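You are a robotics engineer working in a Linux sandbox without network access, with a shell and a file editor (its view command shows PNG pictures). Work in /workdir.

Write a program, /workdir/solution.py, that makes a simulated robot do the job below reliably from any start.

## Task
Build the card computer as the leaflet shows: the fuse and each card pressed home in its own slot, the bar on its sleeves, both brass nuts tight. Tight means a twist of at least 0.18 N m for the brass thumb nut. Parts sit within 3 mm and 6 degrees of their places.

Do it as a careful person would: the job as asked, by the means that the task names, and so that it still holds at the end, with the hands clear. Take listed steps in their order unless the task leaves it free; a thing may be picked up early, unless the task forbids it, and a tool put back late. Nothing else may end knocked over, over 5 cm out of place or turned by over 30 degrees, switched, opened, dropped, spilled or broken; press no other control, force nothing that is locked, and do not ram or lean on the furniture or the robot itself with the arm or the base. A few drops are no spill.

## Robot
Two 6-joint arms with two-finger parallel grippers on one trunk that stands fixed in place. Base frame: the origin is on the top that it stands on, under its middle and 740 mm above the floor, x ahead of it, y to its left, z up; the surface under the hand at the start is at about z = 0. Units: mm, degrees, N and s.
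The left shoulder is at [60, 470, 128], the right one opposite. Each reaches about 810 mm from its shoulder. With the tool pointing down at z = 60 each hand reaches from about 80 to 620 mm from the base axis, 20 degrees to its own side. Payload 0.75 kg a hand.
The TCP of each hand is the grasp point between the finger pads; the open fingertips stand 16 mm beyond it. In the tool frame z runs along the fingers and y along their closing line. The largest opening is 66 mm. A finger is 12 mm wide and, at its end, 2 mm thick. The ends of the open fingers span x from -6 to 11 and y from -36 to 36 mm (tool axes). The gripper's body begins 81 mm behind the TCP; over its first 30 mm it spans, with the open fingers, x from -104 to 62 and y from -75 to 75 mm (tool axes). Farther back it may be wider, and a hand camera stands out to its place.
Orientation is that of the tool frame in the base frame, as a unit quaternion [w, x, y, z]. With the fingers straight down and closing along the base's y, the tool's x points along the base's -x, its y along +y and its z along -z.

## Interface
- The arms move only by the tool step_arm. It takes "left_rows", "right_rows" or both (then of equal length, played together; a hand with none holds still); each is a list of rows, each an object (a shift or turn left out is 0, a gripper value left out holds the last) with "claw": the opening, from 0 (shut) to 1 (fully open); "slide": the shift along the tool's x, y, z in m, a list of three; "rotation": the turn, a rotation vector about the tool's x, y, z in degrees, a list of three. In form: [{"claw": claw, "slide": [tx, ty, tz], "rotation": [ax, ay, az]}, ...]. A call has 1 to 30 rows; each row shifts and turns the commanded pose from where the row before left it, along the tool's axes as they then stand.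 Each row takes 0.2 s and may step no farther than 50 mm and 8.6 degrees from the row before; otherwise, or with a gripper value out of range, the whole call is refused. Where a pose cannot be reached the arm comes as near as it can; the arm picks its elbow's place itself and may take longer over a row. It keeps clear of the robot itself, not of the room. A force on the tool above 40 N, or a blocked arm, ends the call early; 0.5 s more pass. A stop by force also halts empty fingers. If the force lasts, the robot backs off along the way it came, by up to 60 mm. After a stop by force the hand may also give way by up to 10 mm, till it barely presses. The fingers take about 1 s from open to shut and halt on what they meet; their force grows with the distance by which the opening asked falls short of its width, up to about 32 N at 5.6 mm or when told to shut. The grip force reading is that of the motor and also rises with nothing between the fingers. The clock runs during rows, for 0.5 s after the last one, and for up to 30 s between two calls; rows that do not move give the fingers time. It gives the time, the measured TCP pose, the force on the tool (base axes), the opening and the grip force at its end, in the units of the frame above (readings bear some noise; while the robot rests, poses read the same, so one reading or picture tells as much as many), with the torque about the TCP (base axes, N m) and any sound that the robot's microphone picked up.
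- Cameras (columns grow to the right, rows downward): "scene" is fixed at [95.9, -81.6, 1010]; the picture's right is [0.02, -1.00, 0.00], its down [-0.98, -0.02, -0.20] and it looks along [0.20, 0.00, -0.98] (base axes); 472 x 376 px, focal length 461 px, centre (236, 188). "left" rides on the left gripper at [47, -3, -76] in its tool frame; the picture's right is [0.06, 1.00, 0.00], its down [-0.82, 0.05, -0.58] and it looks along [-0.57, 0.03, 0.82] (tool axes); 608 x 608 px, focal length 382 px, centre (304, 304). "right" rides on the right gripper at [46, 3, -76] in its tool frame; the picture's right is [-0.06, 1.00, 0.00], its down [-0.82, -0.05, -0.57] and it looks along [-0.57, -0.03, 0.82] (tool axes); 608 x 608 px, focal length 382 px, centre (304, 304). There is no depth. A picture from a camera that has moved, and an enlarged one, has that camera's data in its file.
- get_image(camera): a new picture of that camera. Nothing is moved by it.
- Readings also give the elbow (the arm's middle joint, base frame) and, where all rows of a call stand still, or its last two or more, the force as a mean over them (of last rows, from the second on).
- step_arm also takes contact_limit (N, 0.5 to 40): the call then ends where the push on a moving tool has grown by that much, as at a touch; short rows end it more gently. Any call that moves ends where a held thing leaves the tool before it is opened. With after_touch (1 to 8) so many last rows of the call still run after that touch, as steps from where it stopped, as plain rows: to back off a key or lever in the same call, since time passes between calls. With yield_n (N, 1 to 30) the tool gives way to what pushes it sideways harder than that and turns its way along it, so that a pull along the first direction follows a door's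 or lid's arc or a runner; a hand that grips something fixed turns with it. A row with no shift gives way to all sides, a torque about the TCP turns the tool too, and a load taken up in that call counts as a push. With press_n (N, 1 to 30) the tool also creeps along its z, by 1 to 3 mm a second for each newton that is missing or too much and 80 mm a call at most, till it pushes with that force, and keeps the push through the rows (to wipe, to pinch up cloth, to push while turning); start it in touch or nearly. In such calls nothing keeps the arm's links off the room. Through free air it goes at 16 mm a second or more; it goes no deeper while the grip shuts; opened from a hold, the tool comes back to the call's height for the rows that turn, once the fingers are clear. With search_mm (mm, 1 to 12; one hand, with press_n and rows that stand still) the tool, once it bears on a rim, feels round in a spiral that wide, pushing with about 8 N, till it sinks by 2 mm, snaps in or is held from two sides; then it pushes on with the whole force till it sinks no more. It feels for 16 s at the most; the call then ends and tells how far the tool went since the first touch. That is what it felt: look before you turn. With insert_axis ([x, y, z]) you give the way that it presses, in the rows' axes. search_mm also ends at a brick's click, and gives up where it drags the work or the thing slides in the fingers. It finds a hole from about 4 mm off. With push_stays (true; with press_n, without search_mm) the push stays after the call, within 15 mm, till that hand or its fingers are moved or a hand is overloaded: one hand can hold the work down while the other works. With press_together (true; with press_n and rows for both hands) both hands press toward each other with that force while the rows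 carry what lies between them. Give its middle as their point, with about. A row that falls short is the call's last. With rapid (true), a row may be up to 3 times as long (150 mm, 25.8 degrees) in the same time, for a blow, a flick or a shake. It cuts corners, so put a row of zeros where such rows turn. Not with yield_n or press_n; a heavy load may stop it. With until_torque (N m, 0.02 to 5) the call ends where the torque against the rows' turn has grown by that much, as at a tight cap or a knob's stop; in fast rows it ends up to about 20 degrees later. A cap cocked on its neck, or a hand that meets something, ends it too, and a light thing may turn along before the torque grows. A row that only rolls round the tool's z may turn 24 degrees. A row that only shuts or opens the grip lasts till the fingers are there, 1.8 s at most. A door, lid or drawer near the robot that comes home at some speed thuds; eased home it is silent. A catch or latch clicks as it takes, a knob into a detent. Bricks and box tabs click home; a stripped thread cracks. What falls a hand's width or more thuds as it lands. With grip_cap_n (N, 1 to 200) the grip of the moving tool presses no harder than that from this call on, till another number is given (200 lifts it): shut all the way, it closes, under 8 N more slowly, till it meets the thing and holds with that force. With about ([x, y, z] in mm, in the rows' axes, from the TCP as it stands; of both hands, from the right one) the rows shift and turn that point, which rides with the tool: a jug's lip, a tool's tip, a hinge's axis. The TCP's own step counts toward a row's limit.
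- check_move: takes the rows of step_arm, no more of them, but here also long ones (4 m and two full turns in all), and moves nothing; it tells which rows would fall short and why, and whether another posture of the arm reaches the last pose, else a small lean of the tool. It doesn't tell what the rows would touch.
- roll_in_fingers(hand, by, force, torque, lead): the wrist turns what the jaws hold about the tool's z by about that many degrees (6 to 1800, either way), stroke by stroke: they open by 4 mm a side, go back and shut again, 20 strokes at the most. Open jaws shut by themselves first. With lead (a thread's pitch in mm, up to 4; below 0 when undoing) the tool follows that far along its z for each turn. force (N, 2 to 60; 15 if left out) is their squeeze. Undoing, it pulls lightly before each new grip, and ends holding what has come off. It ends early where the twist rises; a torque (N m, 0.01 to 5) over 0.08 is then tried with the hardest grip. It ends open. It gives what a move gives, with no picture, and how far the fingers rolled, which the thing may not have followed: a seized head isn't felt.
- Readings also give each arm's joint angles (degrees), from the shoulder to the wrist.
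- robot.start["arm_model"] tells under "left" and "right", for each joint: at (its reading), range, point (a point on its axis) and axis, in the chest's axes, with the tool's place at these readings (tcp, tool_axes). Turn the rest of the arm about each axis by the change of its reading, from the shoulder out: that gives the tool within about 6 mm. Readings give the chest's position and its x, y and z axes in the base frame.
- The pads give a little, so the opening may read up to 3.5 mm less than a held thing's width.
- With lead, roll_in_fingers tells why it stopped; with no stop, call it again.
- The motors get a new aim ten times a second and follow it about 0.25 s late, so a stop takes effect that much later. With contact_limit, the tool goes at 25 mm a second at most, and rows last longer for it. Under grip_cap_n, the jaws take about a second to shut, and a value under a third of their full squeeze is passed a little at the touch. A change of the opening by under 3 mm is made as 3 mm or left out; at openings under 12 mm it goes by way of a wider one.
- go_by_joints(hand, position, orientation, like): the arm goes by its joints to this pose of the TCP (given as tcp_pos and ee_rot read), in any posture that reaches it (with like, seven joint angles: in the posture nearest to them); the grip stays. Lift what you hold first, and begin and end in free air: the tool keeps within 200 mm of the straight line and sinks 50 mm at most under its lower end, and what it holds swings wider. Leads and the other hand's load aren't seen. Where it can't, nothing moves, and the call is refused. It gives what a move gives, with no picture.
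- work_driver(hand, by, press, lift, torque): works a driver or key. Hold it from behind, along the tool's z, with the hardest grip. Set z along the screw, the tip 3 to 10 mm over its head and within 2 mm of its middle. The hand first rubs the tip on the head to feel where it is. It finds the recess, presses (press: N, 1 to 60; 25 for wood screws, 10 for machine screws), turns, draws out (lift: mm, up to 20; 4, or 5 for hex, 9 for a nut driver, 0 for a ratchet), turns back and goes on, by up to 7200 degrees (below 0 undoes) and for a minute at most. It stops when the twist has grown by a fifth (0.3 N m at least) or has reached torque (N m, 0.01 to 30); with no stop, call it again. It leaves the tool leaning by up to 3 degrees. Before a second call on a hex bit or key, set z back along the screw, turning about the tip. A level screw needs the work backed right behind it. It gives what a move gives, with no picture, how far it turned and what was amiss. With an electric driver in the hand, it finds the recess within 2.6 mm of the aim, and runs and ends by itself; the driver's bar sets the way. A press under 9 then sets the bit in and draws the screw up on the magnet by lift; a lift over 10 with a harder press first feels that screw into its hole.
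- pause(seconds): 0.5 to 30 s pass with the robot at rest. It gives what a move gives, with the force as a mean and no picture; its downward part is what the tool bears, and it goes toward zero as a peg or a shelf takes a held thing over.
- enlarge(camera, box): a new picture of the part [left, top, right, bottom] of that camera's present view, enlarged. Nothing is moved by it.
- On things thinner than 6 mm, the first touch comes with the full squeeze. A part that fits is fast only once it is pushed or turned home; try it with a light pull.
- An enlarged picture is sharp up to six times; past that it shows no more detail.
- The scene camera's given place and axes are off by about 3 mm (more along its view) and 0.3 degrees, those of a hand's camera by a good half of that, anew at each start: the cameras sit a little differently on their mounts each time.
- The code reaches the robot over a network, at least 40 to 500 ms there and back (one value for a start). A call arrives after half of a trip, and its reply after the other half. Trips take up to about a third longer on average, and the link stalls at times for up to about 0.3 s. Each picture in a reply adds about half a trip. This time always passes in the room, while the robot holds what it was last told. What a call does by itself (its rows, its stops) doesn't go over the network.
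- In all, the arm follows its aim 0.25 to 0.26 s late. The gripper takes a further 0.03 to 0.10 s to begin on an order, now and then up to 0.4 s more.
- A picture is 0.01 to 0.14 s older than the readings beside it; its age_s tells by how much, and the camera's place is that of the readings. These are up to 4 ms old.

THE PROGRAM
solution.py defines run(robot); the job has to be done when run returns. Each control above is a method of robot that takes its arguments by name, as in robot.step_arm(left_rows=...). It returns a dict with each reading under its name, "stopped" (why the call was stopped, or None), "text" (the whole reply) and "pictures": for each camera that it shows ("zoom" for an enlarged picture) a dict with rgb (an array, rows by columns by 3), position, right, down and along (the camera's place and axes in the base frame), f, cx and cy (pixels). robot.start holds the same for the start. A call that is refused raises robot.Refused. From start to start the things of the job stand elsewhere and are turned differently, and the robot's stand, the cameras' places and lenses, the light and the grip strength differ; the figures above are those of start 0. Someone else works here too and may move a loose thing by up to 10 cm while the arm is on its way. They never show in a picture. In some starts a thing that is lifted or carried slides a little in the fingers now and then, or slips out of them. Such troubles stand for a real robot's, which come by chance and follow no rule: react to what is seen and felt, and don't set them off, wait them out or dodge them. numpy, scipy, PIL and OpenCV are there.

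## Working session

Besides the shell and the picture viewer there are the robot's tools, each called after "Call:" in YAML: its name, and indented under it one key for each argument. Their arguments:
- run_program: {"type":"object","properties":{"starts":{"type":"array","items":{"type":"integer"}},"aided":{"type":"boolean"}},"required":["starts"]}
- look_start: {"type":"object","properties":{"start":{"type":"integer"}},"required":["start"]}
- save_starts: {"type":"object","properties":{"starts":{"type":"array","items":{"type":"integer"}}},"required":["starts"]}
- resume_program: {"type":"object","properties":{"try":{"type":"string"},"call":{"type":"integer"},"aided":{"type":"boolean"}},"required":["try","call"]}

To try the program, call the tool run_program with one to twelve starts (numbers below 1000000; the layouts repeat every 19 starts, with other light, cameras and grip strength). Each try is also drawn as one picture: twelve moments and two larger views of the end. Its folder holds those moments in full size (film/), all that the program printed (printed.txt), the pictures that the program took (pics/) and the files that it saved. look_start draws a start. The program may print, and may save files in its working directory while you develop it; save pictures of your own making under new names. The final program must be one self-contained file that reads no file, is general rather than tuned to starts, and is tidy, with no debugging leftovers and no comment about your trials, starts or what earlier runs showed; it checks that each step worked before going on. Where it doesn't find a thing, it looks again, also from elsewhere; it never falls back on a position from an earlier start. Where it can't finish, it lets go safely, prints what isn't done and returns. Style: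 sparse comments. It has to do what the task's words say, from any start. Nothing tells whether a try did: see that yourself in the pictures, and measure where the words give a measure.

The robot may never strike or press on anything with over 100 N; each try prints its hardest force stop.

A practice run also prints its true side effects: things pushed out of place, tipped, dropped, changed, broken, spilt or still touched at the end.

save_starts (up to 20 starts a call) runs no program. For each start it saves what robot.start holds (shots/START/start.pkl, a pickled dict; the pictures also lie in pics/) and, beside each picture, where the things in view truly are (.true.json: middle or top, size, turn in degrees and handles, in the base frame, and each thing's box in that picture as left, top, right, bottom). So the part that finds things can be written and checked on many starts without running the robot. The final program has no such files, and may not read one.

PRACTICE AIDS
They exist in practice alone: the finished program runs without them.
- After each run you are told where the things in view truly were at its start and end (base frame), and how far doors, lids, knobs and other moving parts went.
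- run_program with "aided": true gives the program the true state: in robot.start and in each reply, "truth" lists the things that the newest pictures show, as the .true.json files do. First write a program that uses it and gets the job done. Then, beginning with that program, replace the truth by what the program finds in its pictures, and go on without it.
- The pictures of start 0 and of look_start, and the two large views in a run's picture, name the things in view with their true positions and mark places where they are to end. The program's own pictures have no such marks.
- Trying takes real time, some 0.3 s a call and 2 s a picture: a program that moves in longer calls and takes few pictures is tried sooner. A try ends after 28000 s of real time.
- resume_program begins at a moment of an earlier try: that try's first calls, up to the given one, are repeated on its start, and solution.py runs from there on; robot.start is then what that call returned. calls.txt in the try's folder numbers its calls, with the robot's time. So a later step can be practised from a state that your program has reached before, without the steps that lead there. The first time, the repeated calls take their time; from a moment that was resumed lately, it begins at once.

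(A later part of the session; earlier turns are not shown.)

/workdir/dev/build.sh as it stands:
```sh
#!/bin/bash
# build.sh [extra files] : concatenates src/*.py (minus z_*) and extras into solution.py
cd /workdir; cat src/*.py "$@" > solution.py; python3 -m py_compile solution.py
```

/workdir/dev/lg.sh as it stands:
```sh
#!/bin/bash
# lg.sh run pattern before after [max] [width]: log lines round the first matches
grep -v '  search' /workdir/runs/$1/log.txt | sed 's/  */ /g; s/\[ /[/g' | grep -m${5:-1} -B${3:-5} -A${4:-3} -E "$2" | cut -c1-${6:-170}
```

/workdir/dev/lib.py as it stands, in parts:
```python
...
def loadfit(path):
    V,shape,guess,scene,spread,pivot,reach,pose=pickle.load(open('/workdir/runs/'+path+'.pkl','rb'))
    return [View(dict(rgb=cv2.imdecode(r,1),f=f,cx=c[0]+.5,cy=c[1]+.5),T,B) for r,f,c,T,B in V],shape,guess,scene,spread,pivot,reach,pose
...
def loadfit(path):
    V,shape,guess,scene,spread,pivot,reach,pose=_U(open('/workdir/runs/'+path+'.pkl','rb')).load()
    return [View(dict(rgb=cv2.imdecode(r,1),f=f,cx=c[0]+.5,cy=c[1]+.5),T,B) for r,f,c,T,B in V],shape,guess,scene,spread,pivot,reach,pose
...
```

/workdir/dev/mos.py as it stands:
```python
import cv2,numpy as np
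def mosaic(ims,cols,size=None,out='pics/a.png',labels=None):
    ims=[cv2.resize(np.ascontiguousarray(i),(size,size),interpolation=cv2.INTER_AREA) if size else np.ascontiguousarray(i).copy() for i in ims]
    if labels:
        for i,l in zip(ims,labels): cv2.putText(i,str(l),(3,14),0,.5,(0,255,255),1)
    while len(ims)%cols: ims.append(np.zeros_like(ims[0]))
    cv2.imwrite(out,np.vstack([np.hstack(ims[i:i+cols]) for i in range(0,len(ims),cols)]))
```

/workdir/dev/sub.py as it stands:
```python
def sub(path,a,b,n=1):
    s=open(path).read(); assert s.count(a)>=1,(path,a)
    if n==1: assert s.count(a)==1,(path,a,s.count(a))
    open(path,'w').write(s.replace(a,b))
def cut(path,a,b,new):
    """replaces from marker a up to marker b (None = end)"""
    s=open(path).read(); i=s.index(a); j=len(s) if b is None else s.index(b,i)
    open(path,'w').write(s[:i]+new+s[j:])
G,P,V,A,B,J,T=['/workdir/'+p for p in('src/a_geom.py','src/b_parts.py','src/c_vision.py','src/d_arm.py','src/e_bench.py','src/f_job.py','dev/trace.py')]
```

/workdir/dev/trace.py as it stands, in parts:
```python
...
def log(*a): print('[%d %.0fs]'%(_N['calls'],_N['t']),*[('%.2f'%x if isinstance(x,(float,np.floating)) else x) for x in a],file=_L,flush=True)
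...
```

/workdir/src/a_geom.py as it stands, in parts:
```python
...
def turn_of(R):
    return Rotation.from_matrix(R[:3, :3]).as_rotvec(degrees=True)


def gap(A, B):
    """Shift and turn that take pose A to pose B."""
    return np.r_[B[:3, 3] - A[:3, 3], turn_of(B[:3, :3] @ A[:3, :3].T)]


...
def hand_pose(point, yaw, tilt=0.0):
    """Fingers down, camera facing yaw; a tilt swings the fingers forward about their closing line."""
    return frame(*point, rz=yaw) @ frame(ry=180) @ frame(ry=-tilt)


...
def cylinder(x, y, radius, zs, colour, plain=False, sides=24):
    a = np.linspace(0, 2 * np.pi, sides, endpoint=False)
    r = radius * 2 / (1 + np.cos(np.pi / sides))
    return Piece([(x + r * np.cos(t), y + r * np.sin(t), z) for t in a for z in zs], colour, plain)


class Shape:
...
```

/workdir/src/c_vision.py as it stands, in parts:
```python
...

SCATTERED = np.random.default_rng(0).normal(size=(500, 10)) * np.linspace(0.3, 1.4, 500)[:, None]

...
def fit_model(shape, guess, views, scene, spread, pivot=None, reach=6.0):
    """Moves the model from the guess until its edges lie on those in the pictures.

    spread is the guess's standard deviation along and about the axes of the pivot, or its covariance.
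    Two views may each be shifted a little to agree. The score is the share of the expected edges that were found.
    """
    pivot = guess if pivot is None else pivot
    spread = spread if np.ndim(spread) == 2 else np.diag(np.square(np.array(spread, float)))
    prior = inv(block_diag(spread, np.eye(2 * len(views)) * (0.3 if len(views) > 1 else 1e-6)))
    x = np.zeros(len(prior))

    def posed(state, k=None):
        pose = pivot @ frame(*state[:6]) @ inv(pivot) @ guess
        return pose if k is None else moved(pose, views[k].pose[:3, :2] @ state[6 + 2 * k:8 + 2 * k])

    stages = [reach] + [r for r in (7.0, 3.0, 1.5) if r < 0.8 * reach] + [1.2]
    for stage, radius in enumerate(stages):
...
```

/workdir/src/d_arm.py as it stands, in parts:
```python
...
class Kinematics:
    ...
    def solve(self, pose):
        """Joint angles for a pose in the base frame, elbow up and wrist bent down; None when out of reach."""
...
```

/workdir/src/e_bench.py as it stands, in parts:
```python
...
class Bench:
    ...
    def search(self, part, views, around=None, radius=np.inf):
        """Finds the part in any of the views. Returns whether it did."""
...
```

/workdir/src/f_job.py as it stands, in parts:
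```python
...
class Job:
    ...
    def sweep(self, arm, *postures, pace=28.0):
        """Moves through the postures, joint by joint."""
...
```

View /workdir/runs/039_start49/film.png

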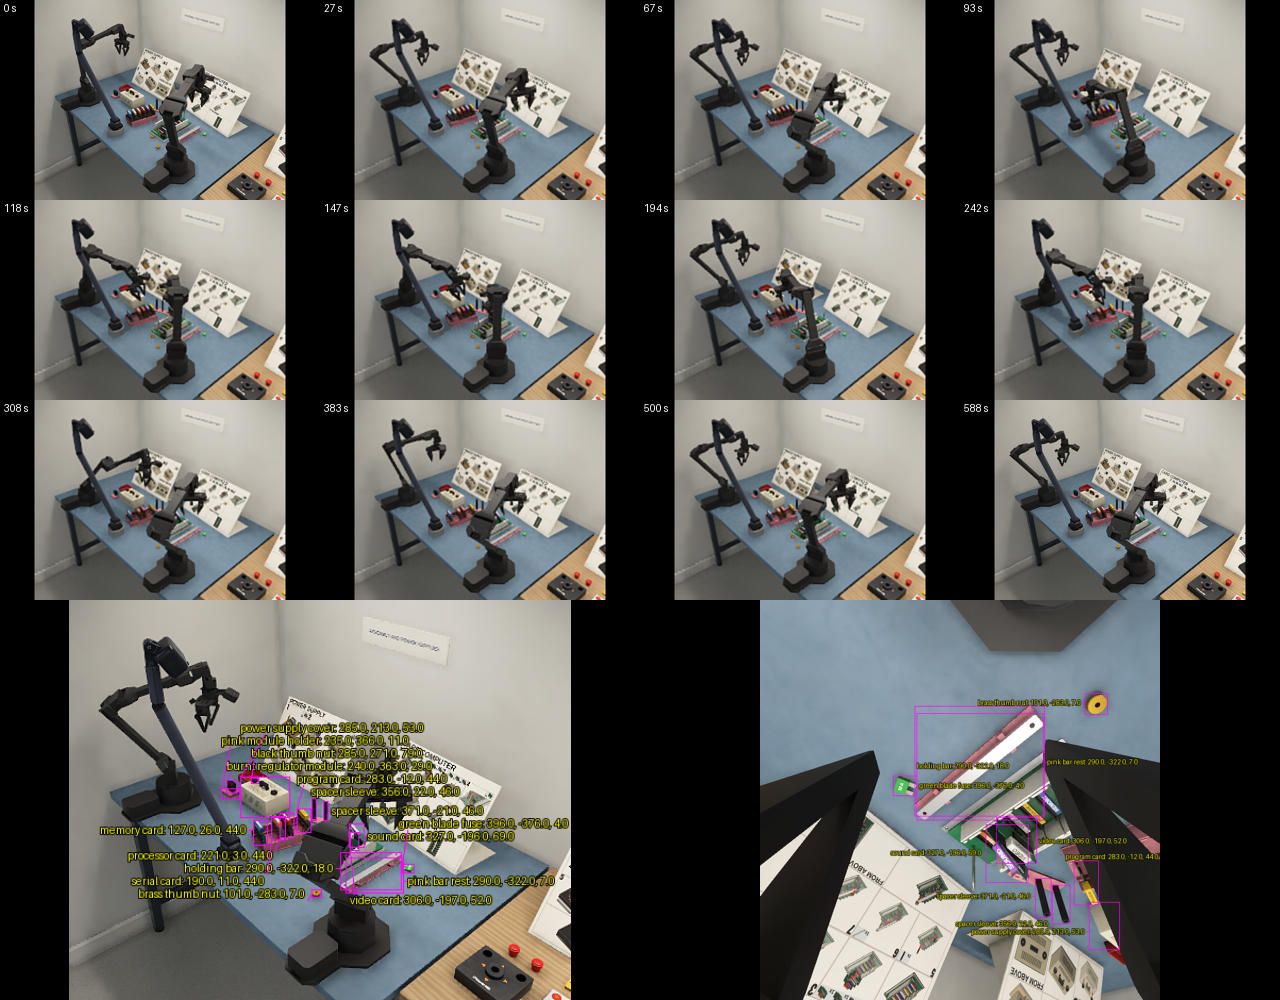

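```bash
cd /workdir/dev; grep -l "left the tool" ../runs/*/log.txt | tr '\n' ' '; echo; ./lg.sh 039_start54 "SET DOWN" 9 7 1 200;  ./lg.sh 039_start54 "show in the hand" 14 20 1 260; echo; grep -A3 -B3 "^\[57[89]\|^\[58[0-7]" ../runs/039_start54/log.txt | head -0; sed -n '578,588p' ../runs/039_start54/calls.txt | cut -c1-150
```

```text
../runs/027_start2/log.txt ../runs/035_start4/log.txt ../runs/039_start48/log.txt ../runs/039_start49/log.txt 
[28 64s] SNAP m6
[28 64s] FETCH fuse
[28 64s] plan fuse 15.57 right False pick [45.1 31.9 85.6 -24.2 63.5 101.9] lean 23 put [81.8 3.1 133.6 -16.4 58.1 143.9] lean 20 [-193.1 -44.4 4.4 -110.4 29.6 110.4]
[32 88s] confirm True 0.92 moved [0.2 0.2 -0.5 -1.1 2.5 0.1] at [116.3 17.9 13.5 -116.1 27.7 114. ]
[34 94s] settle True 2 [-0.6 0.3 -1.3 -0.4 0.2 0.2]
[35 94s] confirm True 0.86 moved [-0.1 0.2 0.1 -0.2 0.3 -0.5] at [116.2 18.1 13.7 -115.6 28.4 114.1]
[47 112s] lower 11 [-0.8 -0.1 -0.8 0.1 0.4 -0.2] left 0.8 F 46/1 43/1 39/2 36/3 31/3 30/2 29/4 29/6 28/12 28/12 28/9 [-0.6 1.4]
[48 114s] claw 0 27.90 33.20
[52 120s] lift 4 [0.1 -0.1 13.8 -0.8 1.7 -0.2]
[52 120s] SET DOWN fuse [-193.1 -44.4 4.4 -110.4 29.6 110.4]
[56 134s] settle True 2 [0.5 0.9 0.3 0.1 -0.1 0.1]
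[62 142s] lower 6 [-1.1 -0.5 -4.6 0.1 0. -0.1] left 4.6 F 26/3 22/4 19/13 19/13 19/15 19/12 [-0.5 0.8]
[67 150s] lift 4 [-0.2 0.1 31.3 -0.6 0.6 -0.6]
[67 150s] SNAP i0
[67 150s] FETCH video card
[67 150s] plan video card 0.62 right True pick [71.3 35.1 65.7 0.9 84.6 3.6] lean 5 put [43.5 15.7 95.9 -1.3 72.6 -40.4] lean 5 
[72 163s] locate right False [0. -0. 0. -0. 0. -0.]
[520 972s] plan fuse 9.86 right True pick [91.9 16.5 124. -24.9 75.2 158.5] lean 41 put [88.3 2.2 146. -64.5 57.4 -35.3] lean 50 
[523 977s] locate right False [0. 0. 0. 0. 0. 0.]
[523 977s] confirm True 0.90 moved [-1.8 0.8 0.9 -0.1 0.5 -0.3] at [-196.5 -42.4 3.5 -101.2 43.1 99.1]
[525 982s] settle True 2 [-0.1 -0.7 -2. -0.5 -0.3 0.1]
[526 982s] locate right False [0. -0. 0. -0. -0. 0.]
[526 982s] confirm True 0.92 moved [-0.2 0.7 0.3 0.1 0.2 0.2] at [-196.8 -41.7 3.9 -101.2 42.9 99.5]
[534 995s] lower 7 [0. 0.2 -0.2 -0.1 -0.2 -0.4] left 0.2 F 38/2 35/2 29/2 25/4 21/2 18/2 18/8 [-3. 1.9]
[535 997s] claw 0 27.90 33.00
[538 1002s] lift 3 [0.4 -0.6 12.1 -1.1 0. -0.4]
[538 1002s] INSERT fuse
[543 1025s] travel miss [0.5 -1.2 9.9]
[543 1025s] watch True [-57.1 161.7 140.3]
[546 1025s] inspect f013 0.82 137 2 held moved [-0. -0. -0.3 0.1 0.1 -0.1] at [-111.1 -42.5 66.4 -0.6 -0.5 -0.3]
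[548 1032s] settle True 2 [0.2 0.5 1.4 0.3 0. 0.1]
[551 1032s] TROUBLE in inspect the fuse doesn't show in the hand
[551 1032s] best x551 0.56
[551 1032s] LET GO fuse True
[554 1040s] lift 3 [0.3 0. 13.1 -0.6 0.1 -0.3]
[554 1040s] SET DOWN fuse [-203.1 404.9 4.4 58.1 75.7 -58.1]
[557 1054s] travel miss [-1.6 -3.5 -17.7]
[560 1054s] inspect f014 0.70 67 2 held moved [0. -0. 3.4 -0.2 12.1 -0.1] at [-201.5 409.6 43.4 51.6 66.4 -60.8]
[561 1059s] settle True 1 [-0.1 1.8 3.9 1.3 -0.5 0.4]
[569 1070s] lower 8 [-0.6 -0.4 -5.7 0. -0.1 0.2] left 5.7 F 28/2 30/2 27/2 23/2 20/4 20/6 20/7 20/6 [-0.8 -0.7]
[575 1081s] lift 5 [0.4 0.8 30. -2. 0.2 0.1]
[579 1087s] TEXT right hand out of reach, approached as far as the arm can: row 2 (row 2: the arm would meet the other arm; short by 3.0 mm and 0.0 degrees)
[580 1088s] lift 4 [0.8 3.2 22.6 1.3 -0.7 0.3]
[585 1096s] lift 4 [0.7 -0.9 28.9 0.5 -0.3 0.9]
[585 1096s] SURVEY
[586 1098s] TEXT right hand out of reach, approached as far as the arm can: row 4 (row 4: the arm would meet the other arm; short by 14.0 mm and 0.0 degrees)
[587 1099s] TROUBLE in travel the right arm cannot rise
[587 1099s] LET GO fuse False
[591 1105s] TEXT right hand out of reach, approached as far as the arm can: row 3 (row 3: the arm would meet the other arm; short by 3.0 mm and 0.0 degrees)
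[592 1106s] lift 4 [1.4 -0.1 2.1 -1.2 -0.4 0.1]
[597 1114s] lift 4 [-0.1 0.4 31.2 0.2 -0.8 0.8]
[597 1114s] SURVEY

578 1085.7 s step_arm
579 1087.0 s step_arm
580 1088.2 s go_by_joints
581 1089.5 s step_arm
582 1090.8 s step_arm
583 1092.5 s step_arm
584 1094.5 s step_arm
585 1096.0 s step_arm
586 1097.8 s step_arm
587 1099.0 s go_by_joints
588 1100.5 s step_arm
```

```bash
cd /workdir/dev; ./lg.sh 039_start51 "fuse is out of reach" 3 32 1 200 | grep -v "locate\|lift\|LET GO\|SURVEY"; grep "search fuse" ../runs/039_start51/log.txt
```

```text
[512 873s] pressed True
[512 873s] SNAP i6
[512 873s] FETCH fuse
[512 873s] TROUBLE in choose the fuse is out of reach
[546 948s] found fus[123 73 4] sle[114 191 46] sle[116 237 46] bar[26 -154 18] nut[-219 -139 8] nut[-163 4 8]
[546 948s] FETCH fuse
[546 948s] plan fuse 31.56 right False pick [48.9 56.3 39.2 -1.7 78.6 166.6] lean 6 put [24.5 -7.6 144.6 -5.9 33.3 -150.3] lean 10 [-47.9 -280.5 4.4 -11.8 89.4 11.8]
[550 973s] confirm True 0.88 moved [-4.9 2.2 0.9 3. 4.3 -2.7] at [115.3 65.6 6.6 -59.2 81.7 57.6]
[552 978s] settle True 2 [-0.8 -0.9 -5.6 -0.6 0.5 0.1]
[553 978s] confirm True 0.87 moved [0.5 -0. 2.1 -5.6 -0.6 1.2] at [115.8 65.6 8.7 -64.5 84.3 54.5]
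[553 978s] TROUBLE in settle the right arm cannot reach its target
[589 1051s] found fus[120 75 4] sle[116 238 46] sle[114 191 46] bar[26 -154 18] nut[-165 4 10] nut[-219 -138 9]
[589 1051s] FETCH fuse
[589 1051s] plan fuse 33.38 right False pick [48.6 56.2 39.1 -1.4 81.2 167.7] lean 4 put [24.9 -9.4 146.5 -6. 33.2 -149.8] lean 10 [-48. -280.6 4.4 -11.8 89.4 11.8]
[592 1076s] travel miss [0.4 2.1 8.8]
[593 1076s] confirm True 0.88 moved [-2.2 0.7 2.3 3.1 4.8 -0.7] at [115.6 65.6 8. -59.9 84.2 58.8]
[595 1081s] settle True 2 [0.7 0.1 1.9 0.1 0.2 -0.2]
[596 1081s] confirm True 0.96 moved [0.4 0.4 1.6 -6.8 -3.6 0.9] at [116.1 66. 9.5 -66.8 85.2 52.6]
[596 1081s] TROUBLE in settle the right arm cannot reach its target
[630 1149s] found fus[120 74 4] sle[116 237 46] sle[114 191 46] bar[26 -153 18] nut[-219 -138 9] nut[-165 4 10]
[630 1149s] FETCH fuse
[630 1149s] plan fuse 41.51 right False pick [48.4 57.8 35.8 -0.6 84. 167.1] lean 2 put [24.9 -9.4 146.5 -6. 33.2 -149.8] lean 10 [-48. -280.5 4.4 -11.8 89.4 11.8]
[633 1173s] travel miss [-1.4 -0.3 -15.5]
[634 1173s] confirm True 0.75 moved [-1.6 1.2 2.8 -5.5 -4.7 1.6] at [115.7 65.7 8.7 -71.3 82.2 49.2]
[636 1178s] settle True 2 [0.4 0.4 -0.1 0.2 -0.3 0.2]
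[637 1178s] confirm True 0.89 moved [0.1 -0.4 -0.3 4.2 2.6 -1.5] at [115.7 65.2 8.4 -66.1 82.5 52.7]
[640 1185s] settle True 3 [0.1 -0.1 -1.5 -0.3 0.1 0. ]
[28 58s]   search fuse True [115.8  65.7   8.6 -64.4  84.7  52.6]
[546 948s]   search fuse True [120.2  63.4   5.6 -65.1  78.9  54.9]
[589 1051s]   search fuse True [117.8  64.9   5.6 -64.4  82.   54.1]
[630 1149s]   search fuse True [117.3  64.4   5.9 -64.5  83.3  54.9]
```

```bash
cd /workdir/dev; for s in 46 55; do ./lg.sh 039_start$s "home False" 7 0 2 250 | grep -v "lift\|locate"; done; ./lg.sh 039_start44 "TEXT" 3 1 1 220; ./lg.sh 039_start50 "lower.*left 10[0-9]" 5 0 4 200 | grep -v "lift\|locate\|^--"
```

```text
[747 1235s] watch True [-199.4 179.4 230.8]
[750 1235s] inspect f022 0.94 124 2 held moved [-0.4 0. -0.5 0.4 0.1 -0.1] at [2.2 -1.9 147.2 0.3 -0.7 0.1]
[752 1241s] settle True 2 [0.3 -0.6 -0.7 -0.2 -0. 0. ]
[755 1241s] inspect f023 0.98 124 2 held moved [-0. -0.1 0.6 0.1 -0.1 0.1] at [-0.4 0.5 120.7 0.1 -0.1 -0.1]
[763 1251s] lower 8 [-0.5 0.6 -6.4 0.2 0.1 -0.1] left 6.4 F 130/1 127/2 124/1 118/0 111/2 110/14 110/10 110/1 [2.2 0.2]
[771 1259s] fit f024 0.93 129 2 at [0.1 0. 96.9 -0. -0.1 0. ]
[771 1259s] home False
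[871 1686s] watch True [-201.3 179.2 226.4]
[874 1686s] inspect f029 0.97 123 2 held moved [-0.7 0.1 0.1 0.1 -0. -0. ] at [1.9 0.2 144.1 0.2 -0.9 -0. ]
[876 1693s] settle True 2 [-0.4 0.3 1.4 0.4 0.1 -0. ]
[879 1693s] inspect f030 0.96 124 2 held moved [0.1 -0.1 0.4 0. 0.1 -0. ] at [0.3 -0.5 118.7 -0.4 0. 0.1]
[888 1708s] lower 9 [-0.1 -0.6 -5.9 -0.4 0. 0.1] left 5.9 F 131/2 127/2 124/1 121/2 117/1 111/12 111/5 111/9 111/2 [3.6 3.2]
[896 1717s] fit f031 0.95 130 2 at [0.2 0.3 96.3 -0.1 -0.1 0. ]
[896 1717s] home False
--
[963 1862s] watch True [-200.7 181.4 216. ]
[966 1862s] inspect f032 0.89 140 2 held moved [-0.9 0.1 0.5 0.5 -0.2 0. ] at [2.5 0.9 131.9 -1.3 0.2 0.1]
[969 1872s] settle True 3 [-0.2 -0.6 -2.4 0. 0.3 -0. ]
[972 1872s] inspect f033 0.92 142 2 held moved [0.1 -0.2 0.4 -0. -0. 0. ] at [0. 0.3 122.6 0. -0.4 0. ]
[982 1888s] lower 10 [-0.5 -0.8 -6. -0.1 0. 0. ] left 5.9 F 135/2 134/1 131/1 128/2 125/-1 122/-0 119/2 113/10 112/13 113/8 [0.4 -0.5]
[991 1899s] fit f034 0.92 169 2 at [0.2 0.3 96.1 -0.1 -0. 0. ]
[991 1899s] home False
[878 1382s] lift 3 [0.4 -0.1 27.7 0.2 -0.2 0.3]
[883 1389s] lift 4 [0.1 -0.1 29.2 0.1 -0.1 -0.3]
[883 1389s] SURVEY
[904 1434s] TEXT left hand out of reach, approached as far as the arm can: row 23 (row 23: joint 5 at its end (1 is at the shoulder); short by 7.0 mm and 0.0 degrees)
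[905 1434s] TROUBLE in survey the left arm was stopped on its way (out of reach)
[769 1248s] settle True 4 [-0.1 -1. -1.3 0. 0.3 0. ]
[772 1248s] inspect f029 0.82 196 2 held moved [0.9 0.5 -1.1 -3. 1.1 -2.4] at [-113.3 -3.7 123.4 -3.9 -1.4 -60.1]
[783 1263s] wiggle 2.00 [-119.3 5. 184.2] [0.9 -6.2 16.5]
[784 1266s] wiggle 3.00 [-119.6 4.2 183.9] [-0.1 -6.2 15.4]
[785 1268s] wiggle 4.00 [-120. 3.4 184.1] [1.1 -3.9 14.1]
[786 1269s] lower 14 [-0.4 3. -103.7 1.3 0.4 0.5] left 103.7 F 188/0 184/0 185/1 184/1 184/4 184/4 184/4 184/5 184/6 184/11 184/16 184/15 184/14 184/14 [0.9 -6.2]
[811 1303s] wiggle 3.00 [-119. 3.6 184.3] [0.2 -7. 9.7]
[812 1306s] wiggle 4.00 [-118.5 2.5 183.6] [1.1 -6. 9.3]
[814 1309s] wiggle 2.00 [-118.4 3.1 184.1] [-0.5 -4.1 8.9]
[815 1312s] wiggle 3.00 [-119.1 2.9 184. ] [-0.3 -3.1 8. ]
[816 1315s] wiggle 4.00 [-118.9 2.5 183.7] [-0.5 -8.3 11.8]
[817 1316s] lower 13 [-1.8 2.5 -103.4 -0.2 0.3 0.2] left 103.3 F 185/2 184/9 184/7 184/5 184/11 184/8 184/10 184/9 184/9 184/9 184/8 184/12 184/3 [-0.5 -8.3]
[827 1330s] settle True 4 [-0.5 0.7 -0.9 0.2 -0.1 0.1]
[829 1330s] inspect f034 0.94 203 2 held moved [0.1 -0.2 -0.6 0.2 -0. 0.2] at [-110.4 -0. 121.8 0. -0.1 -60.1]
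[836 1340s] wiggle 2.00 [-117.1 3.5 183. ] [0.1 2.6 7.1]
[837 1343s] wiggle 3.00 [-116.9 2.6 183. ] [-0.9 -5.5 10.5]
[838 1346s] wiggle 4.00 [-117.5 2. 182.9] [0. -7.4 12.3]
[838 1346s] lower 9 [-2.8 3.5 -101.2 0.6 0.9 0. ] left 101.2 F 189/2 187/3 183/3 183/5 183/3 183/12 183/7 183/10 183/12 [0. -7.4]
[850 1363s] settle True 2 [-0.1 -0.4 -0.1 -0.1 -0.1 -0.1]
[852 1363s] inspect f037 0.80 205 2 held moved [0.5 0. -0.4 -0.1 0.4 0.1] at [-112.6 0.1 121.3 0. -0.2 -60. ]
[857 1371s] wiggle 2.00 [-120.8 5.2 183.1] [-0.7 -0.4 10.3]
[858 1374s] wiggle 3.00 [-120.4 4.3 183.2] [0.1 -4.8 13.4]
[859 1377s] wiggle 4.00 [-119.7 4.2 182.9] [-0.4 -5. 11.4]
[860 1378s] lower 8 [-2.6 1.4 -103.6 0.3 0.6 0.1] left 103.5 F 188/3 183/5 183/5 183/11 183/10 183/13 183/11 183/3 [0.1 -4.8]
```

View /workdir/runs/039_start54/x551.jpg

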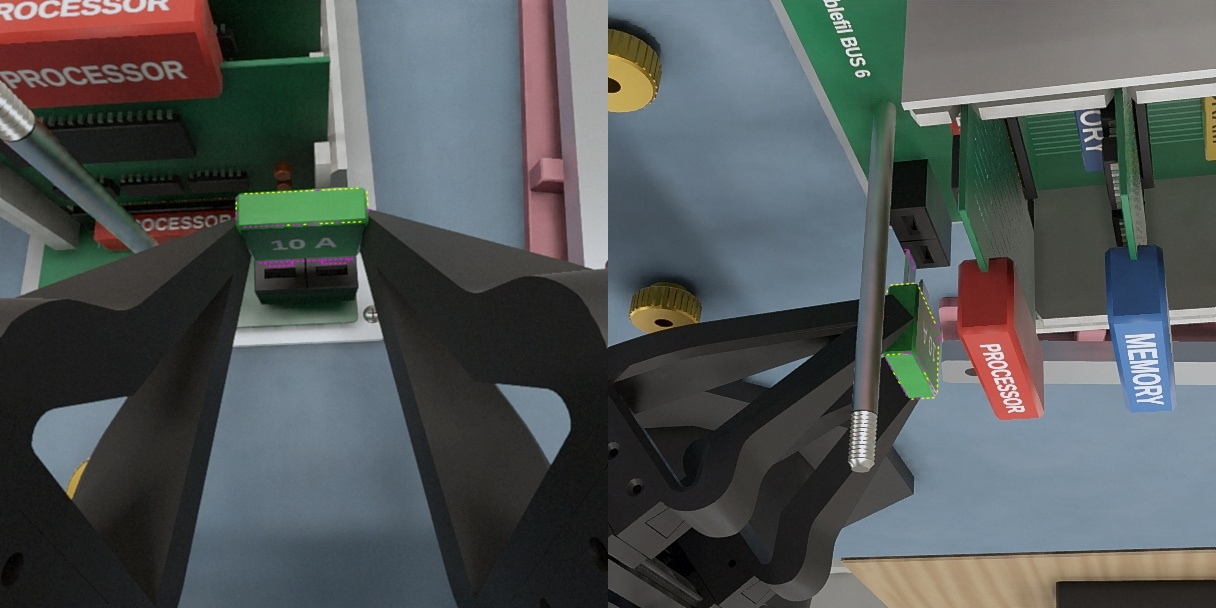

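```bash
cd /workdir/dev; ./lg.sh 039_start50 "plan sleeve" 0 0 2 200; grep -n "inspect" ../runs/039_start50/log.txt | sed -n '24,45p' | sed 's/  */ /g; s/\[ /[/g' | cut -c1-140; for s in 44 55 38 46 52 53; do ./lg.sh 039_start$s "plan sleeve" 0 0 2 200 | tail -1; done; python3 -c "
import cv2,numpy as np
a=[cv2.imread('/workdir/runs/039_start50/f%03d.jpg'%i) for i in (29,34)]
cv2.imwrite('/tmp/m.jpg',np.vstack(a))"
```

```text
[659 1059s] plan sleeve 10.13 right True pick [59.2 43.9 64.3 -40.8 34. -119.5] lean 50 put [25.2 34. 82.3 58.4 66.3 76.6] lean 50 
--
[724 1166s] plan sleeve 2.49 left True pick [58.3 35.7 75.7 -47.4 72. -75.2] lean 40 put [86. 36.1 74.4 -46.2 52.4 -101.6] lean 40 
234:[696 1130s] inspect f024 0.82 191 2 held moved [-0.2 0. 0.3 -0.1 0.1 -0. ] at [112.4 0.7 121.2 0.1 -0.3 75.1]
253:[754 1224s] inspect f026 0.88 200 2 held moved [-1.1 0.4 1.7 1.2 -0.7 0.9] at [-108.9 1.6 134.3 2.3 0.5 -59.3]
255:[760 1232s] inspect f027 0.81 196 2 held moved [0.8 0.6 -0.8 -2.9 1.2 -2.3] at [-113.1 -5.6 123.9 -4. -1.2 -60. ]
257:[765 1238s] inspect f028 0.88 201 2 held moved [-0.7 -0.4 0.7 2.9 -1.1 2.3] at [-110.8 4.3 118.3 3.8 1.4 -59.9]
259:[772 1248s] inspect f029 0.82 196 2 held moved [0.9 0.5 -1.1 -3. 1.1 -2.4] at [-113.3 -3.7 123.4 -3.9 -1.4 -60.1]
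265:[792 1273s] inspect f030 0.85 200 2 held moved [-0.6 -0.7 0.9 3. -1.1 2.4] at [-116. 3. 122.7 2.8 1.9 -60.6]
267:[799 1283s] inspect f031 0.82 196 2 held moved [0.4 0.4 -0.8 -2.8 1.2 -2.3] at [-113.5 -4.3 123.5 -4.2 -1.3 -60.2]
269:[804 1288s] inspect f032 0.84 197 2 held moved [0.4 0.1 -0.1 0.2 -0.5 0.2] at [-112.6 0.3 119.5 0.3 0.8 -60. ]
279:[823 1320s] inspect f033 0.88 200 2 held moved [-1.7 -0.6 1.6 1.8 -2.8 1.5] at [-114.9 2.5 123.9 2.6 3.9 -60.3]
281:[829 1330s] inspect f034 0.94 203 2 held moved [0.1 -0.2 -0.6 0.2 -0. 0.2] at [-110.4 -0. 121.8 0. -0.1 -60.1]
287:[843 1350s] inspect f035 0.88 197 2 held moved [0.2 0.3 -0.1 0.3 -1.9 0.3] at [-114.4 -1.1 122.5 -0.3 2.5 -59.7]
289:[848 1357s] inspect f036 0.86 204 2 held moved [1.1 0.5 -1.1 -2.9 1.2 -2.7] at [-114. -4.4 121.9 -4. -1.3 -60.1]
291:[852 1363s] inspect f037 0.80 205 2 held moved [0.5 0. -0.4 -0.1 0.4 0.1] at [-112.6 0.1 121.3 0. -0.2 -60. ]
297:[866 1382s] inspect f038 0.77 207 2 held moved [0.1 0. -0.6 -0. -1.3 -0.1] at [-116.1 -0.7 126.8 -0.2 1.9 -60.4]
299:[871 1389s] inspect f039 0.84 197 2 held moved [-1.9 -0.9 2.3 2.8 -1.5 2.6] at [-111.2 6.6 118.9 3.8 1.8 -59.7]
301:[874 1392s] inspect f040 0.94 197 2 held moved [-0.1 -0.2 -0.1 -0.2 0.2 -0.3] at [-112.9 1. 122. -0.4 0.1 -59.8]
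317:[940 1493s] inspect f042 0.94 125 2 held moved [-0.7 0.1 0.2 0.3 -0.1 -0.1] at [0.3 -2.5 145.8 0.3 -0.9 0.2]
319:[947 1503s] inspect f043 0.95 124 2 held moved [-0. -0.1 0. -0. 0. 0. ] at [-0.3 0.2 120.1 -0.2 0. 0.1]
338:[992 1577s] inspect f045 0.82 128 2 held moved [-3.1 -0. 0.8 -0. 0.6 0.2] at [113.3 0.9 147.9 -0.2 -0.7 120. ]
340:[1000 1590s] inspect f046 0.84 128 2 held moved [0. 0.1 0.3 -0.2 0.2 -0. ] at [110.8 -0.7 118.6 0.4 0.5 120. ]
395:[1103 1803s] inspect f048 0.90 139 2 held moved [0.9 -0.1 -0.4 -0.8 2.4 -0.1] at [-112.1 -7.2 144.9 -1.1 1.3 1. ]
397:[1108 1808s] inspect f049 0.91 137 2 held moved [-0.1 0. 0.3 -0.1 -0.2 -0. ] at [-111.3 0.2 122.4 0.4 -0.1 0.2]
[662 1073s] plan sleeve 4.26 left True pick [56.5 37.7 71.1 -37.7 86. -70.4] lean 40 put [75.8 27.1 88.8 -21.5 29.9 -148.1] lean 40 
[744 1437s] plan sleeve 2.76 left True pick [26.9 30.1 84.9 44.8 63.8 77.1] lean 40 put [81.5 29.8 84.4 -38.2 38.3 -123.6] lean 40 
[711 1321s] plan sleeve 3.73 left True pick [49.3 38.6 65.6 -27.3 87.2 -65.9] lean 30 put [76.4 30.7 79. -11.7 42.1 -155.8] lean 30 
[655 1081s] plan sleeve 2.74 left True pick [54.9 37.7 71.4 -42.3 79.5 -73.5] lean 40 put [83. 30.2 83.8 -40.4 37.1 -121. ] lean 40 
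[706 1088s] plan sleeve 2.55 left True pick [54.5 35.4 75.5 -30. 95. -48.1] lean 40 put [82. 29.9 84.2 -38.3 37.7 -120.1] lean 40 
[781 1286s] plan sleeve 2.70 left True pick [53.5 35.5 75.5 -41.8 78.9 -71.1] lean 40 put [81.9 30.2 83.9 -38.9 38.3 -120. ] lean 40 
```

View /tmp/m.jpg

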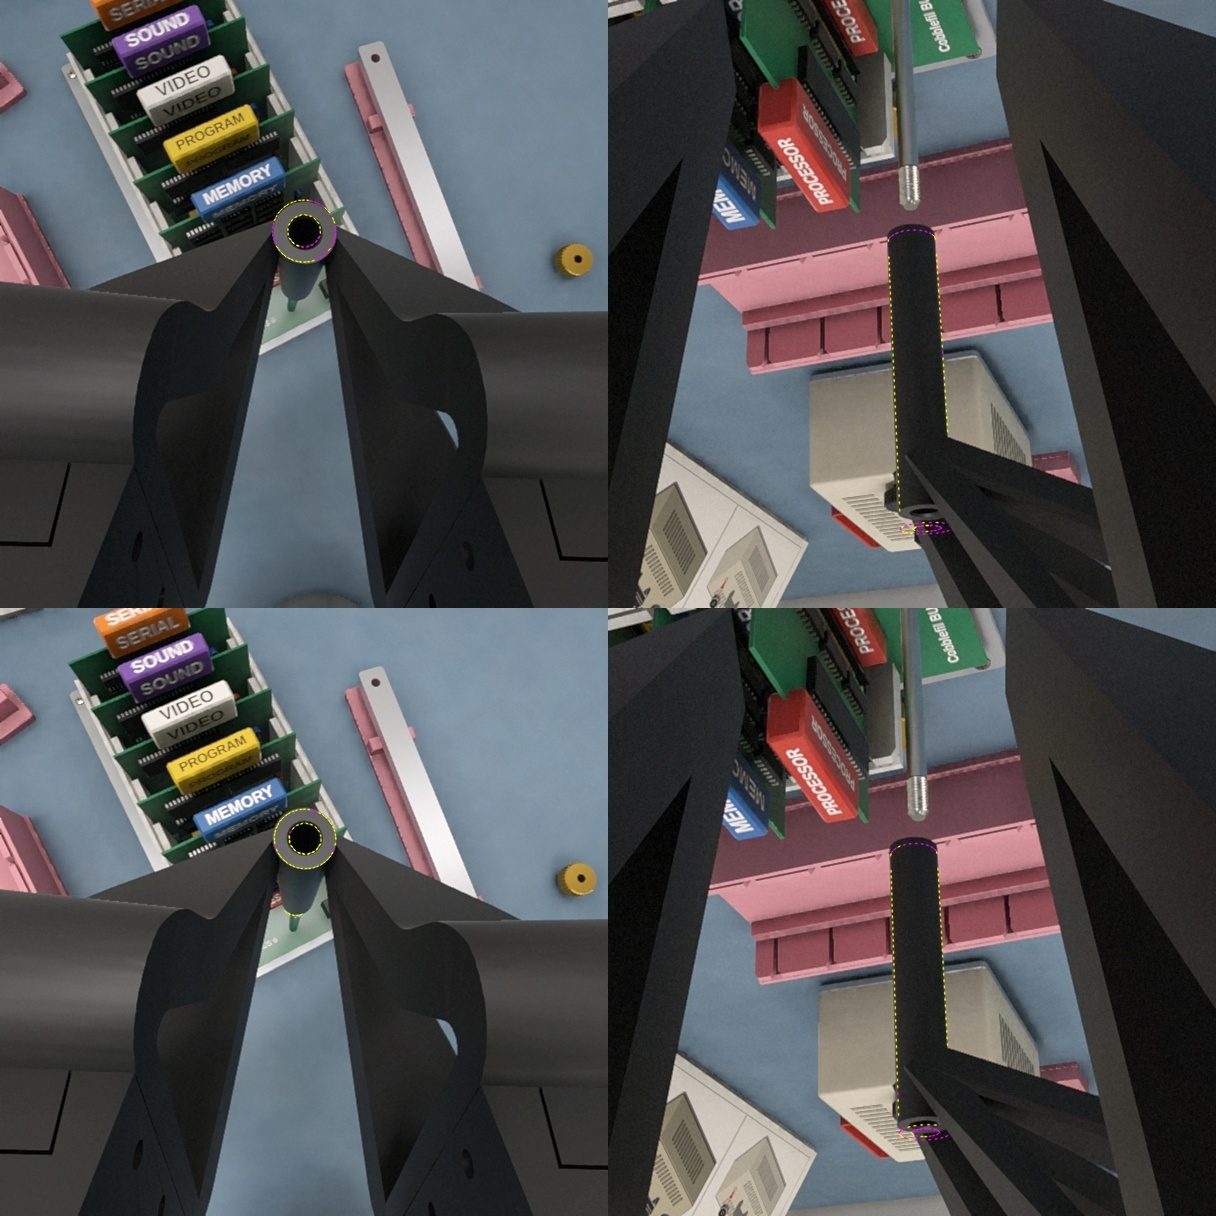

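```bash
cd /workdir/dev; cat > t22.py <<'E'
from lib import *
import re
from multiprocessing import Pool
F=[]
for lg in sorted(glob.glob('/workdir/runs/039_start*/log.txt')):
    on=False
    for l in open(lg):
        if 'INSERT' in l: on='sleeve' in l
        m=re.search(r'inspect (f\d+)',l)
        if on and m: F.append(lg.split('/')[-2]+'/'+m[1])
def one(a):
    f,r,hole,L=a
    V,shape,guess,scene,spread,pivot,reach,pose=loadfit(f)
    sh=Shape([cylinder(0,0,r,(0,L),(25,25,25)),cylinder(0,0,r-.05,(L-.1,L+.03),(80,80,80),True),cylinder(0,0,hole,(L,L+.06),(10,10,10),sides=10)])
    ft=fit_model(sh,pose,V,scene,[2.5,.4,2.5,.7,3.5,.7],pivot,6); 
    return np.r_[ft.score,gap(pose,ft.pose)[2]]
print(len(F))
with Pool(8) as P:
  for r,hole,L in [(6.7,3.5,81),(6.85,3.5,81),(6.85,3.65,81),(7,3.5,81),(7,3.65,81),(7,3.8,81),(7.1,3.65,81)]:
    R=np.array(P.map(one,[(f,r,hole,L) for f in F])); print(r,hole,L,R.mean(0),np.percentile(R[:,0],[10,50]))
E
time python3 t22.py
```

```text
74
6.7 3.5 81 [ 0.83 -0.  ] [0.71 0.84]
6.85 3.5 81 [ 0.83 -0.59] [0.73 0.84]
6.85 3.65 81 [ 0.84 -0.56] [0.74 0.86]
7 3.5 81 [ 0.81 -1.32] [0.68 0.82]
7 3.65 81 [ 0.82 -1.31] [0.72 0.84]
7 3.8 81 [ 0.82 -1.38] [0.73 0.84]
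7.1 3.65 81 [ 0.79 -1.77] [0.67 0.81]
real	0m25.970s
user	0m46.614s
sys	0m3.260s
```

```bash
cd /workdir/dev; cat > /tmp/ed4.py <<'E'
from sub import *
sub(V,"size=(500, 10)","size=(500, 12)")
sub(V,"np.eye(2 * len(views)) * (0.3 if len(views) > 1 else 1e-6)))","np.diag(VIEW_PLAY * len(views) if len(views) > 1 else [1e-6] * 3)))")
sub(V,"views[k].pose[:3, :2] @ state[6 + 2 * k:8 + 2 * k])","views[k].pose[:3, :3] @ state[6 + 3 * k:9 + 3 * k])")
sub(V,"SCATTERED = ","VIEW_PLAY = [0.3, 0.3, 6.0]     # variance of a view's place, across and along its axis\nSCATTERED = ")
E
PYTHONPATH=. python3 /tmp/ed4.py; cat > t22.py <<'E'
from lib import *
import lib,re
from multiprocessing import Pool
F=[]
for lg in sorted(glob.glob('/workdir/runs/039_start*/log.txt')):
    on=False
    for l in open(lg):
        if 'INSERT' in l: on='sleeve' in l
        m=re.search(r'inspect (f\d+)',l)
        if on and m: F.append(lg.split('/')[-2]+'/'+m[1])
def one(a):
    f,r,hole,play,roll=a; L=81; lib.VIEW_PLAY[2]=play
    V,shape,guess,scene,spread,pivot,reach,pose=loadfit(f)
    sh=Shape([cylinder(0,0,r,(0,L),(25,25,25)),cylinder(0,0,r-.05,(L-.1,L+.03),(80,80,80),True),cylinder(0,0,hole,(L,L+.06),(10,10,10),sides=10)])
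    ft=fit_model(sh,guess,V,scene,[2.5,.4,2.5,roll,3.5,roll],pivot,10); ft=fit_model(sh,ft.pose,V,scene,[2.5,.4,2.5,roll,3.5,roll],pivot,5) if 0 else ft
    return np.r_[ft.score,gap(pose,ft.pose)[2],np.degrees(np.arcsin(ft.pose[:3,2]@pivot[:3,1])),ft.pose[:3,3]]
with Pool(8) as P:
  for a in [(6.7,3.5,1e-6,.7),(6.7,3.5,6,.7),(6.85,3.65,6,.7),(6.85,3.65,6,.35),(7,3.7,6,.35),(6.85,3.65,20,.35)]:
    R=np.array(P.map(one,[(f,*a) for f in F])); print(a,R[:,:2].mean(0),np.percentile(R[:,0],[10,50]),'roll',R[:,2].std(),np.array([R[i,2] for i,f in enumerate(F) if 'start50' in f]).round(1))
E
time python3 t22.py
```

```text
(6.7, 3.5, 1e-06, 0.7) [ 0.84 -0.35] [0.78 0.85] roll 0.6157994446190882 [ 0.2  0.1  1.1  0.8  1.   0.8  1.   0.9  1.   0.1  0.3  0.7  0.4  0.4 -3.3  0.6  0.2]
(6.7, 3.5, 6, 0.7) [ 0.87 -1.49] [0.8  0.88] roll 0.4879432575589653 [ 0.6  0.5  0.7  0.1 -0.2  0.4  0.2  0.4 -0.1  0.  -0.3 -0.6 -0.3 -0.5 -1.  -0.4 -0.2]
(6.85, 3.65, 6, 0.7) [ 0.86 -1.38] [0.79 0.87] roll 0.3880914745412775 [ 0.5  0.4  0.2  0.   0.2 -0.   0.3  0.  -1.1 -0.2 -0.1 -0.2 -0.1 -0.2 -0.3 -0.1 -0.2]
(6.85, 3.65, 6, 0.35) [ 0.87 -1.44] [0.81 0.87] roll 0.21754186924933852 [ 0.5  0.4  0.1  0.   0.  -0.   0.   0.   0.1 -0.1 -0.1 -0.1 -0.1 -0.1 -0.2 -0.1 -0.1]
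(7, 3.7, 6, 0.35) [ 0.87 -1.37] [0.81 0.87] roll 0.2024508237435484 [ 0.4  0.3  0.1 -0.   0.  -0.   0.1  0.1  0.  -0.2 -0.1 -0.  -0.  -0.1 -0.2 -0.1 -0.1]
(6.85, 3.65, 20, 0.35) [ 0.86 -1.46] [0.8  0.87] roll 0.23649338935224498 [ 0.5  0.4  0.  -0.  -0.  -0.1 -0.  -0.  -0.  -0.1 -0.1 -0.1 -0.1 -0.2 -0.3 -0.2 -0.1]
real	0m24.469s
user	0m44.359s
sys	0m2.918s
```

```bash
cd /workdir/dev; cat e16.py | head -30; cat > e18.py <<'E'
def run(robot):
  try:
    job=Job(robot); arm=job.arms[0]
    job.sweep(arm,arm.solve(hand_pose((170,-330,120),50,0)))
    for P in ((141,-370,19),(120,-390,19),(170,-400,19),(180,-470,19)):
      for tilt in (-40,-20,0,20,40):
        out=[]
        for yaw in range(-130,231,30):
            T=hand_pose(P,yaw,tilt); q=arm.solve(T)
            if q is None or (q<arm.limits[:,0]).any() or (q>arm.limits[:,1]).any(): out.append('%d:L'%yaw); continue
            s=inv(arm.aim)@T
            r=robot.check_move(right_rows=[{"slide":(s[:3,3]/1000).tolist(),"rotation":turn_of(s).tolist()}])['text']
            tag='self' if 'itself' in r or 'own' in r else 'joint' if 'joint' in r else 'short' if 'short' in r else 'ok'
            out.append('%d:%s(%d,%d,%d)'%(yaw,tag,q[2],q[4],q[5]))
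            if tag!='ok' and _N.setdefault('k',0)<4: _N['k']+=1; log(r[:300])
        log(P,tilt,' '.join(out))
    log(arm.limits,arm.pivots[:2])
  except Exception: log(traceback.format_exc()[-600:])
E
cd ..; dev/build.sh dev/trace.py dev/e18.py
```

```text
import re
def run(robot):
  try:
    link=Link(robot); arms=[Arm(link,s) for s in('right','left')]
    for arm in arms:
        x,y,z,yaw,tilt=PARKING[arm.side]; q0=arm.joints(); q1=arm.solve(hand_pose((x,y,z),yaw,tilt)); arm.swing([q0+(q1-q0)*s for s in eased(20)])
    arm=arms[0]; q0=arm.solve(arm.aim)
    def check(q):
        qs=[q0+(q-q0)*s for s in np.linspace(0,1,13)]; Ts=[arm.aim]+[arm.chain(k)[0] for k in qs[1:]]
        return robot.check_move(right_rows=[{"slide":(s[:3,3]/1000).tolist(),"rotation":turn_of(s).tolist()} for s in [inv(a)@b for a,b in zip(Ts,Ts[1:])]])
    for p in((15,-331,19),(15,-331,70),(20,-340,19),(156,-336,19),(80,-206,19)):
      for tilt in (0,15):
        res=[]
        for yaw in range(0,360,30):
            T=frame(*p,rz=108)@frame(ry=-tilt)@frame(rz=yaw)@frame(ry=180); q=arm.posture(T)
            if q is None: res.append('--'); continue
            r=check(q); m=re.search(r'by ([\d.]+) mm',r['text']); res.append('%d:%s'%(q[5],m.group(1) if m else 'ok'))
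            if m: last=r
        log(p,tilt,q,*res)
    log({k:v for k,v in last.items() if k!='pictures'})
  except Exception: log(traceback.format_exc()[-600:])
```

Call:
run_program:
  starts: [42]

```text
start 42: the program ran to its end; ended at 26 s after 229 calls; force stops 0; side effects: none; picture: runs/040_start42/film.png
truly, at the start (base frame, mm): holding bar middle [291.0, -296.0, 18.0], turned -93.0 degrees; spacer sleeve middle [399.0, 63.0, 46.0], turned 92.0 degrees; spacer sleeve middle [401.0, 18.0, 46.0], turned 92.0 degrees; processor card middle [286.0, 27.0, 44.0], turned -90.0 degrees; memory card middle [190.0, 26.0, 44.0], turned -90.0 degrees; program card middle [350.0, 27.0, 44.0], turned -90.0 degrees; video card middle [222.0, 26.0, 44.0], turned -90.0 degrees; sound card middle [318.0, 27.0, 44.0], turned -90.0 degrees; serial card middle [254.0, 26.0, 44.0], turned -90.0 degrees; green blade fuse middle [96.0, -46.0, 4.0], turned 127.0 degrees; brass thumb nut middle [82.0, -187.0, 7.0], turned -146.0 degrees; brass thumb nut middle [141.0, -370.0, 7.0], turned 73.0 degrees; red scrap tray middle [355.0, 432.0, 14.0], turned -90.0 degrees; black thumb nut middle [285.0, 321.0, 79.0], turned -90.0 degrees; power supply leaflet middle [564.0, 312.0, 133.0], turned -90.0 degrees; pink bar rest middle [291.0, -296.0, 7.0], turned -93.0 degrees
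truly, at the end (base frame, mm): holding bar middle [291.0, -296.0, 18.0], turned -93.0 degrees; spacer sleeve middle [399.0, 63.0, 46.0], turned 92.0 degrees; spacer sleeve middle [401.0, 18.0, 46.0], turned 92.0 degrees; processor card middle [286.0, 27.0, 44.0], turned -90.0 degrees; memory card middle [190.0, 26.0, 44.0], turned -90.0 degrees; program card middle [350.0, 27.0, 44.0], turned -90.0 degrees; video card middle [222.0, 26.0, 44.0], turned -90.0 degrees; sound card middle [318.0, 27.0, 44.0], turned -90.0 degrees; serial card middle [254.0, 26.0, 44.0], turned -90.0 degrees; green blade fuse middle [96.0, -46.0, 4.0], turned 127.0 degrees; brass thumb nut middle [82.0, -187.0, 7.0], turned -146.0 degrees; brass thumb nut middle [141.0, -370.0, 7.0], turned 73.0 degrees; pink bar rest middle [291.0, -296.0, 7.0], turned -93.0 degrees; red scrap tray middle [355.0, 432.0, 14.0], turned -90.0 degrees; black thumb nut middle [285.0, 321.0, 79.0], turned -90.0 degrees; power supply leaflet middle [564.0, 312.0, 133.0], turned -90.0 degrees
```

```bash
cd /workdir/dev; sed 's/^\[[0-9 s]*\] //; s/:ok/:/g' ../runs/040_start42/log.txt | cut -c1-250 | awk 'NR<=14 || NR>24 || /\) 0 /'
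```

```text
right hand would fall short: row 1 (row 1: the arm would meet the robot's body; short by 68.0 mm and 94.0 degrees; no clear posture reaches the last pose from here)
right hand would fall short: row 1 (row 1: the arm would meet the robot's body; short by 64.0 mm and 71.0 degrees; no clear posture reaches the last pose from here)
right hand would fall short: row 1 (row 1: the arm would meet the robot's body; short by 56.0 mm and 49.0 degrees; no clear posture reaches the last pose from here)
right hand would fall short: row 1 (row 1: the arm would meet the robot's body; short by 41.0 mm and 26.0 degrees; no clear posture reaches the last pose from here)
(141, -370, 19) -40 -130:L -100:short(176,59,43) -70:short(165,59,29) -40:short(155,63,23) -10:short(147,68,16) 20:short(142,72,8) 50:(140,74,0) 80:(141,72,-8) 110:short(147,69,-16) 140:short(154,64,-22) 170:short(164,59,-29) 200:short(175,58,-41) 23
(141, -370, 19) -20 -130:L -100:short(170,43,109) -70:short(165,49,70) -40:short(159,53,47) -10:short(154,57,30) 20:short(151,59,15) 50:(150,60,0) 80:(151,60,-14) 110:short(154,57,-29) 140:short(159,54,-46) 170:short(165,49,-69) 200:short(170,44,-106
(141, -370, 19) 0 -130:L -100:short(161,48,150) -70:short(161,48,120) -40:short(161,48,90) -10:short(161,48,60) 20:short(161,48,30) 50:short(161,48,0) 80:short(161,48,-29) 110:short(161,48,-59) 140:short(161,48,-89) 170:short(161,48,-119) 200:short(1
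(141, -370, 19) 20 -130:L -100:short(151,60,165) -70:short(154,57,150) -40:short(159,54,133) -10:short(165,49,110) 20:short(170,44,73) 50:short(172,38,2) 80:short(170,43,-70) 110:short(165,49,-109) 140:short(159,53,-132) 170:short(154,57,-149) 200:sh
(141, -370, 19) 40 -130:L -100:short(141,72,171) -70:short(147,69,163) -40:short(155,64,157) -10:short(165,59,150) 20:short(175,58,138) 50:L 80:short(176,59,-136) 110:short(165,59,-150) 140:short(155,63,-156) 170:short(147,68,-163) 200:short(142,72,-
(120, -390, 19) -40 -130:L -100:short(177,70,30) -70:short(168,63,24) -40:short(159,64,19) -10:short(152,68,14) 20:short(147,70,7) 50:short(146,72,0) 80:short(147,71,-6) 110:short(151,68,-13) 140:short(158,65,-18) 170:short(166,63,-23) 200:short(175,
(120, -390, 19) -20 -130:short(175,52,-168) -100:short(173,56,103) -70:short(169,56,66) -40:short(164,57,44) -10:short(159,59,28) 20:short(156,60,14) 50:short(155,61,1) 80:short(156,60,-12) 110:short(158,59,-26) 140:short(163,57,-41) 170:short(168,56
(120, -390, 19) 0 -130:L -100:short(165,52,153) -70:short(165,52,123) -40:short(165,52,92) -10:short(165,52,63) 20:short(165,52,33) 50:short(165,52,3) 80:short(165,52,-26) 110:short(165,52,-56) 140:short(165,52,-86) 170:short(165,52,-116) 200:short(1
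(120, -390, 19) 20 -130:L -100:short(156,60,167) -70:short(159,59,153) -40:short(163,57,138) -10:short(168,56,118) 20:short(172,56,86) 50:short(175,52,11) 80:short(173,56,-76) 110:short(169,56,-113) 140:short(164,57,-134) 170:short(159,59,-151) 200:s
(120, -390, 19) 40 -130:L -100:short(147,71,173) -70:short(151,68,166) -40:short(158,65,161) -10:short(166,63,156) 20:short(175,67,150) 50:L 80:short(177,70,-149) 110:short(168,63,-155) 140:short(159,64,-160) 170:short(152,68,-165) 200:short(147,70,-
(170, -400, 19) 0 -130:short(160,48,162) -100:short(160,48,132) -70:short(160,48,102) -40:short(160,48,72) -10:short(160,48,42) 20:short(160,48,12) 50:short(160,48,-17) 80:short(160,48,-47) 110:short(160,48,-77) 140:short(160,48,-107) 170:short(160,4
(180, -470, 19) 0 -130:short(162,49,129) -100:short(162,49,99) -70:short(162,49,69) -40:short(162,49,39) -10:short(162,49,9) 20:short(162,49,-20) 50:short(162,49,-50) 80:short(162,49,-80) 110:short(162,49,-110) 140:short(162,49,-140) 170:short(162,49
[[-175.  175.]
 [-104.   70.]
 [   2.  178.]
 [-175.  175.]
 [-105.  126.]
 [-175.  175.]] [[  60.  -469.9   79.9]
 [  60.  -469.9  127.9]]
```

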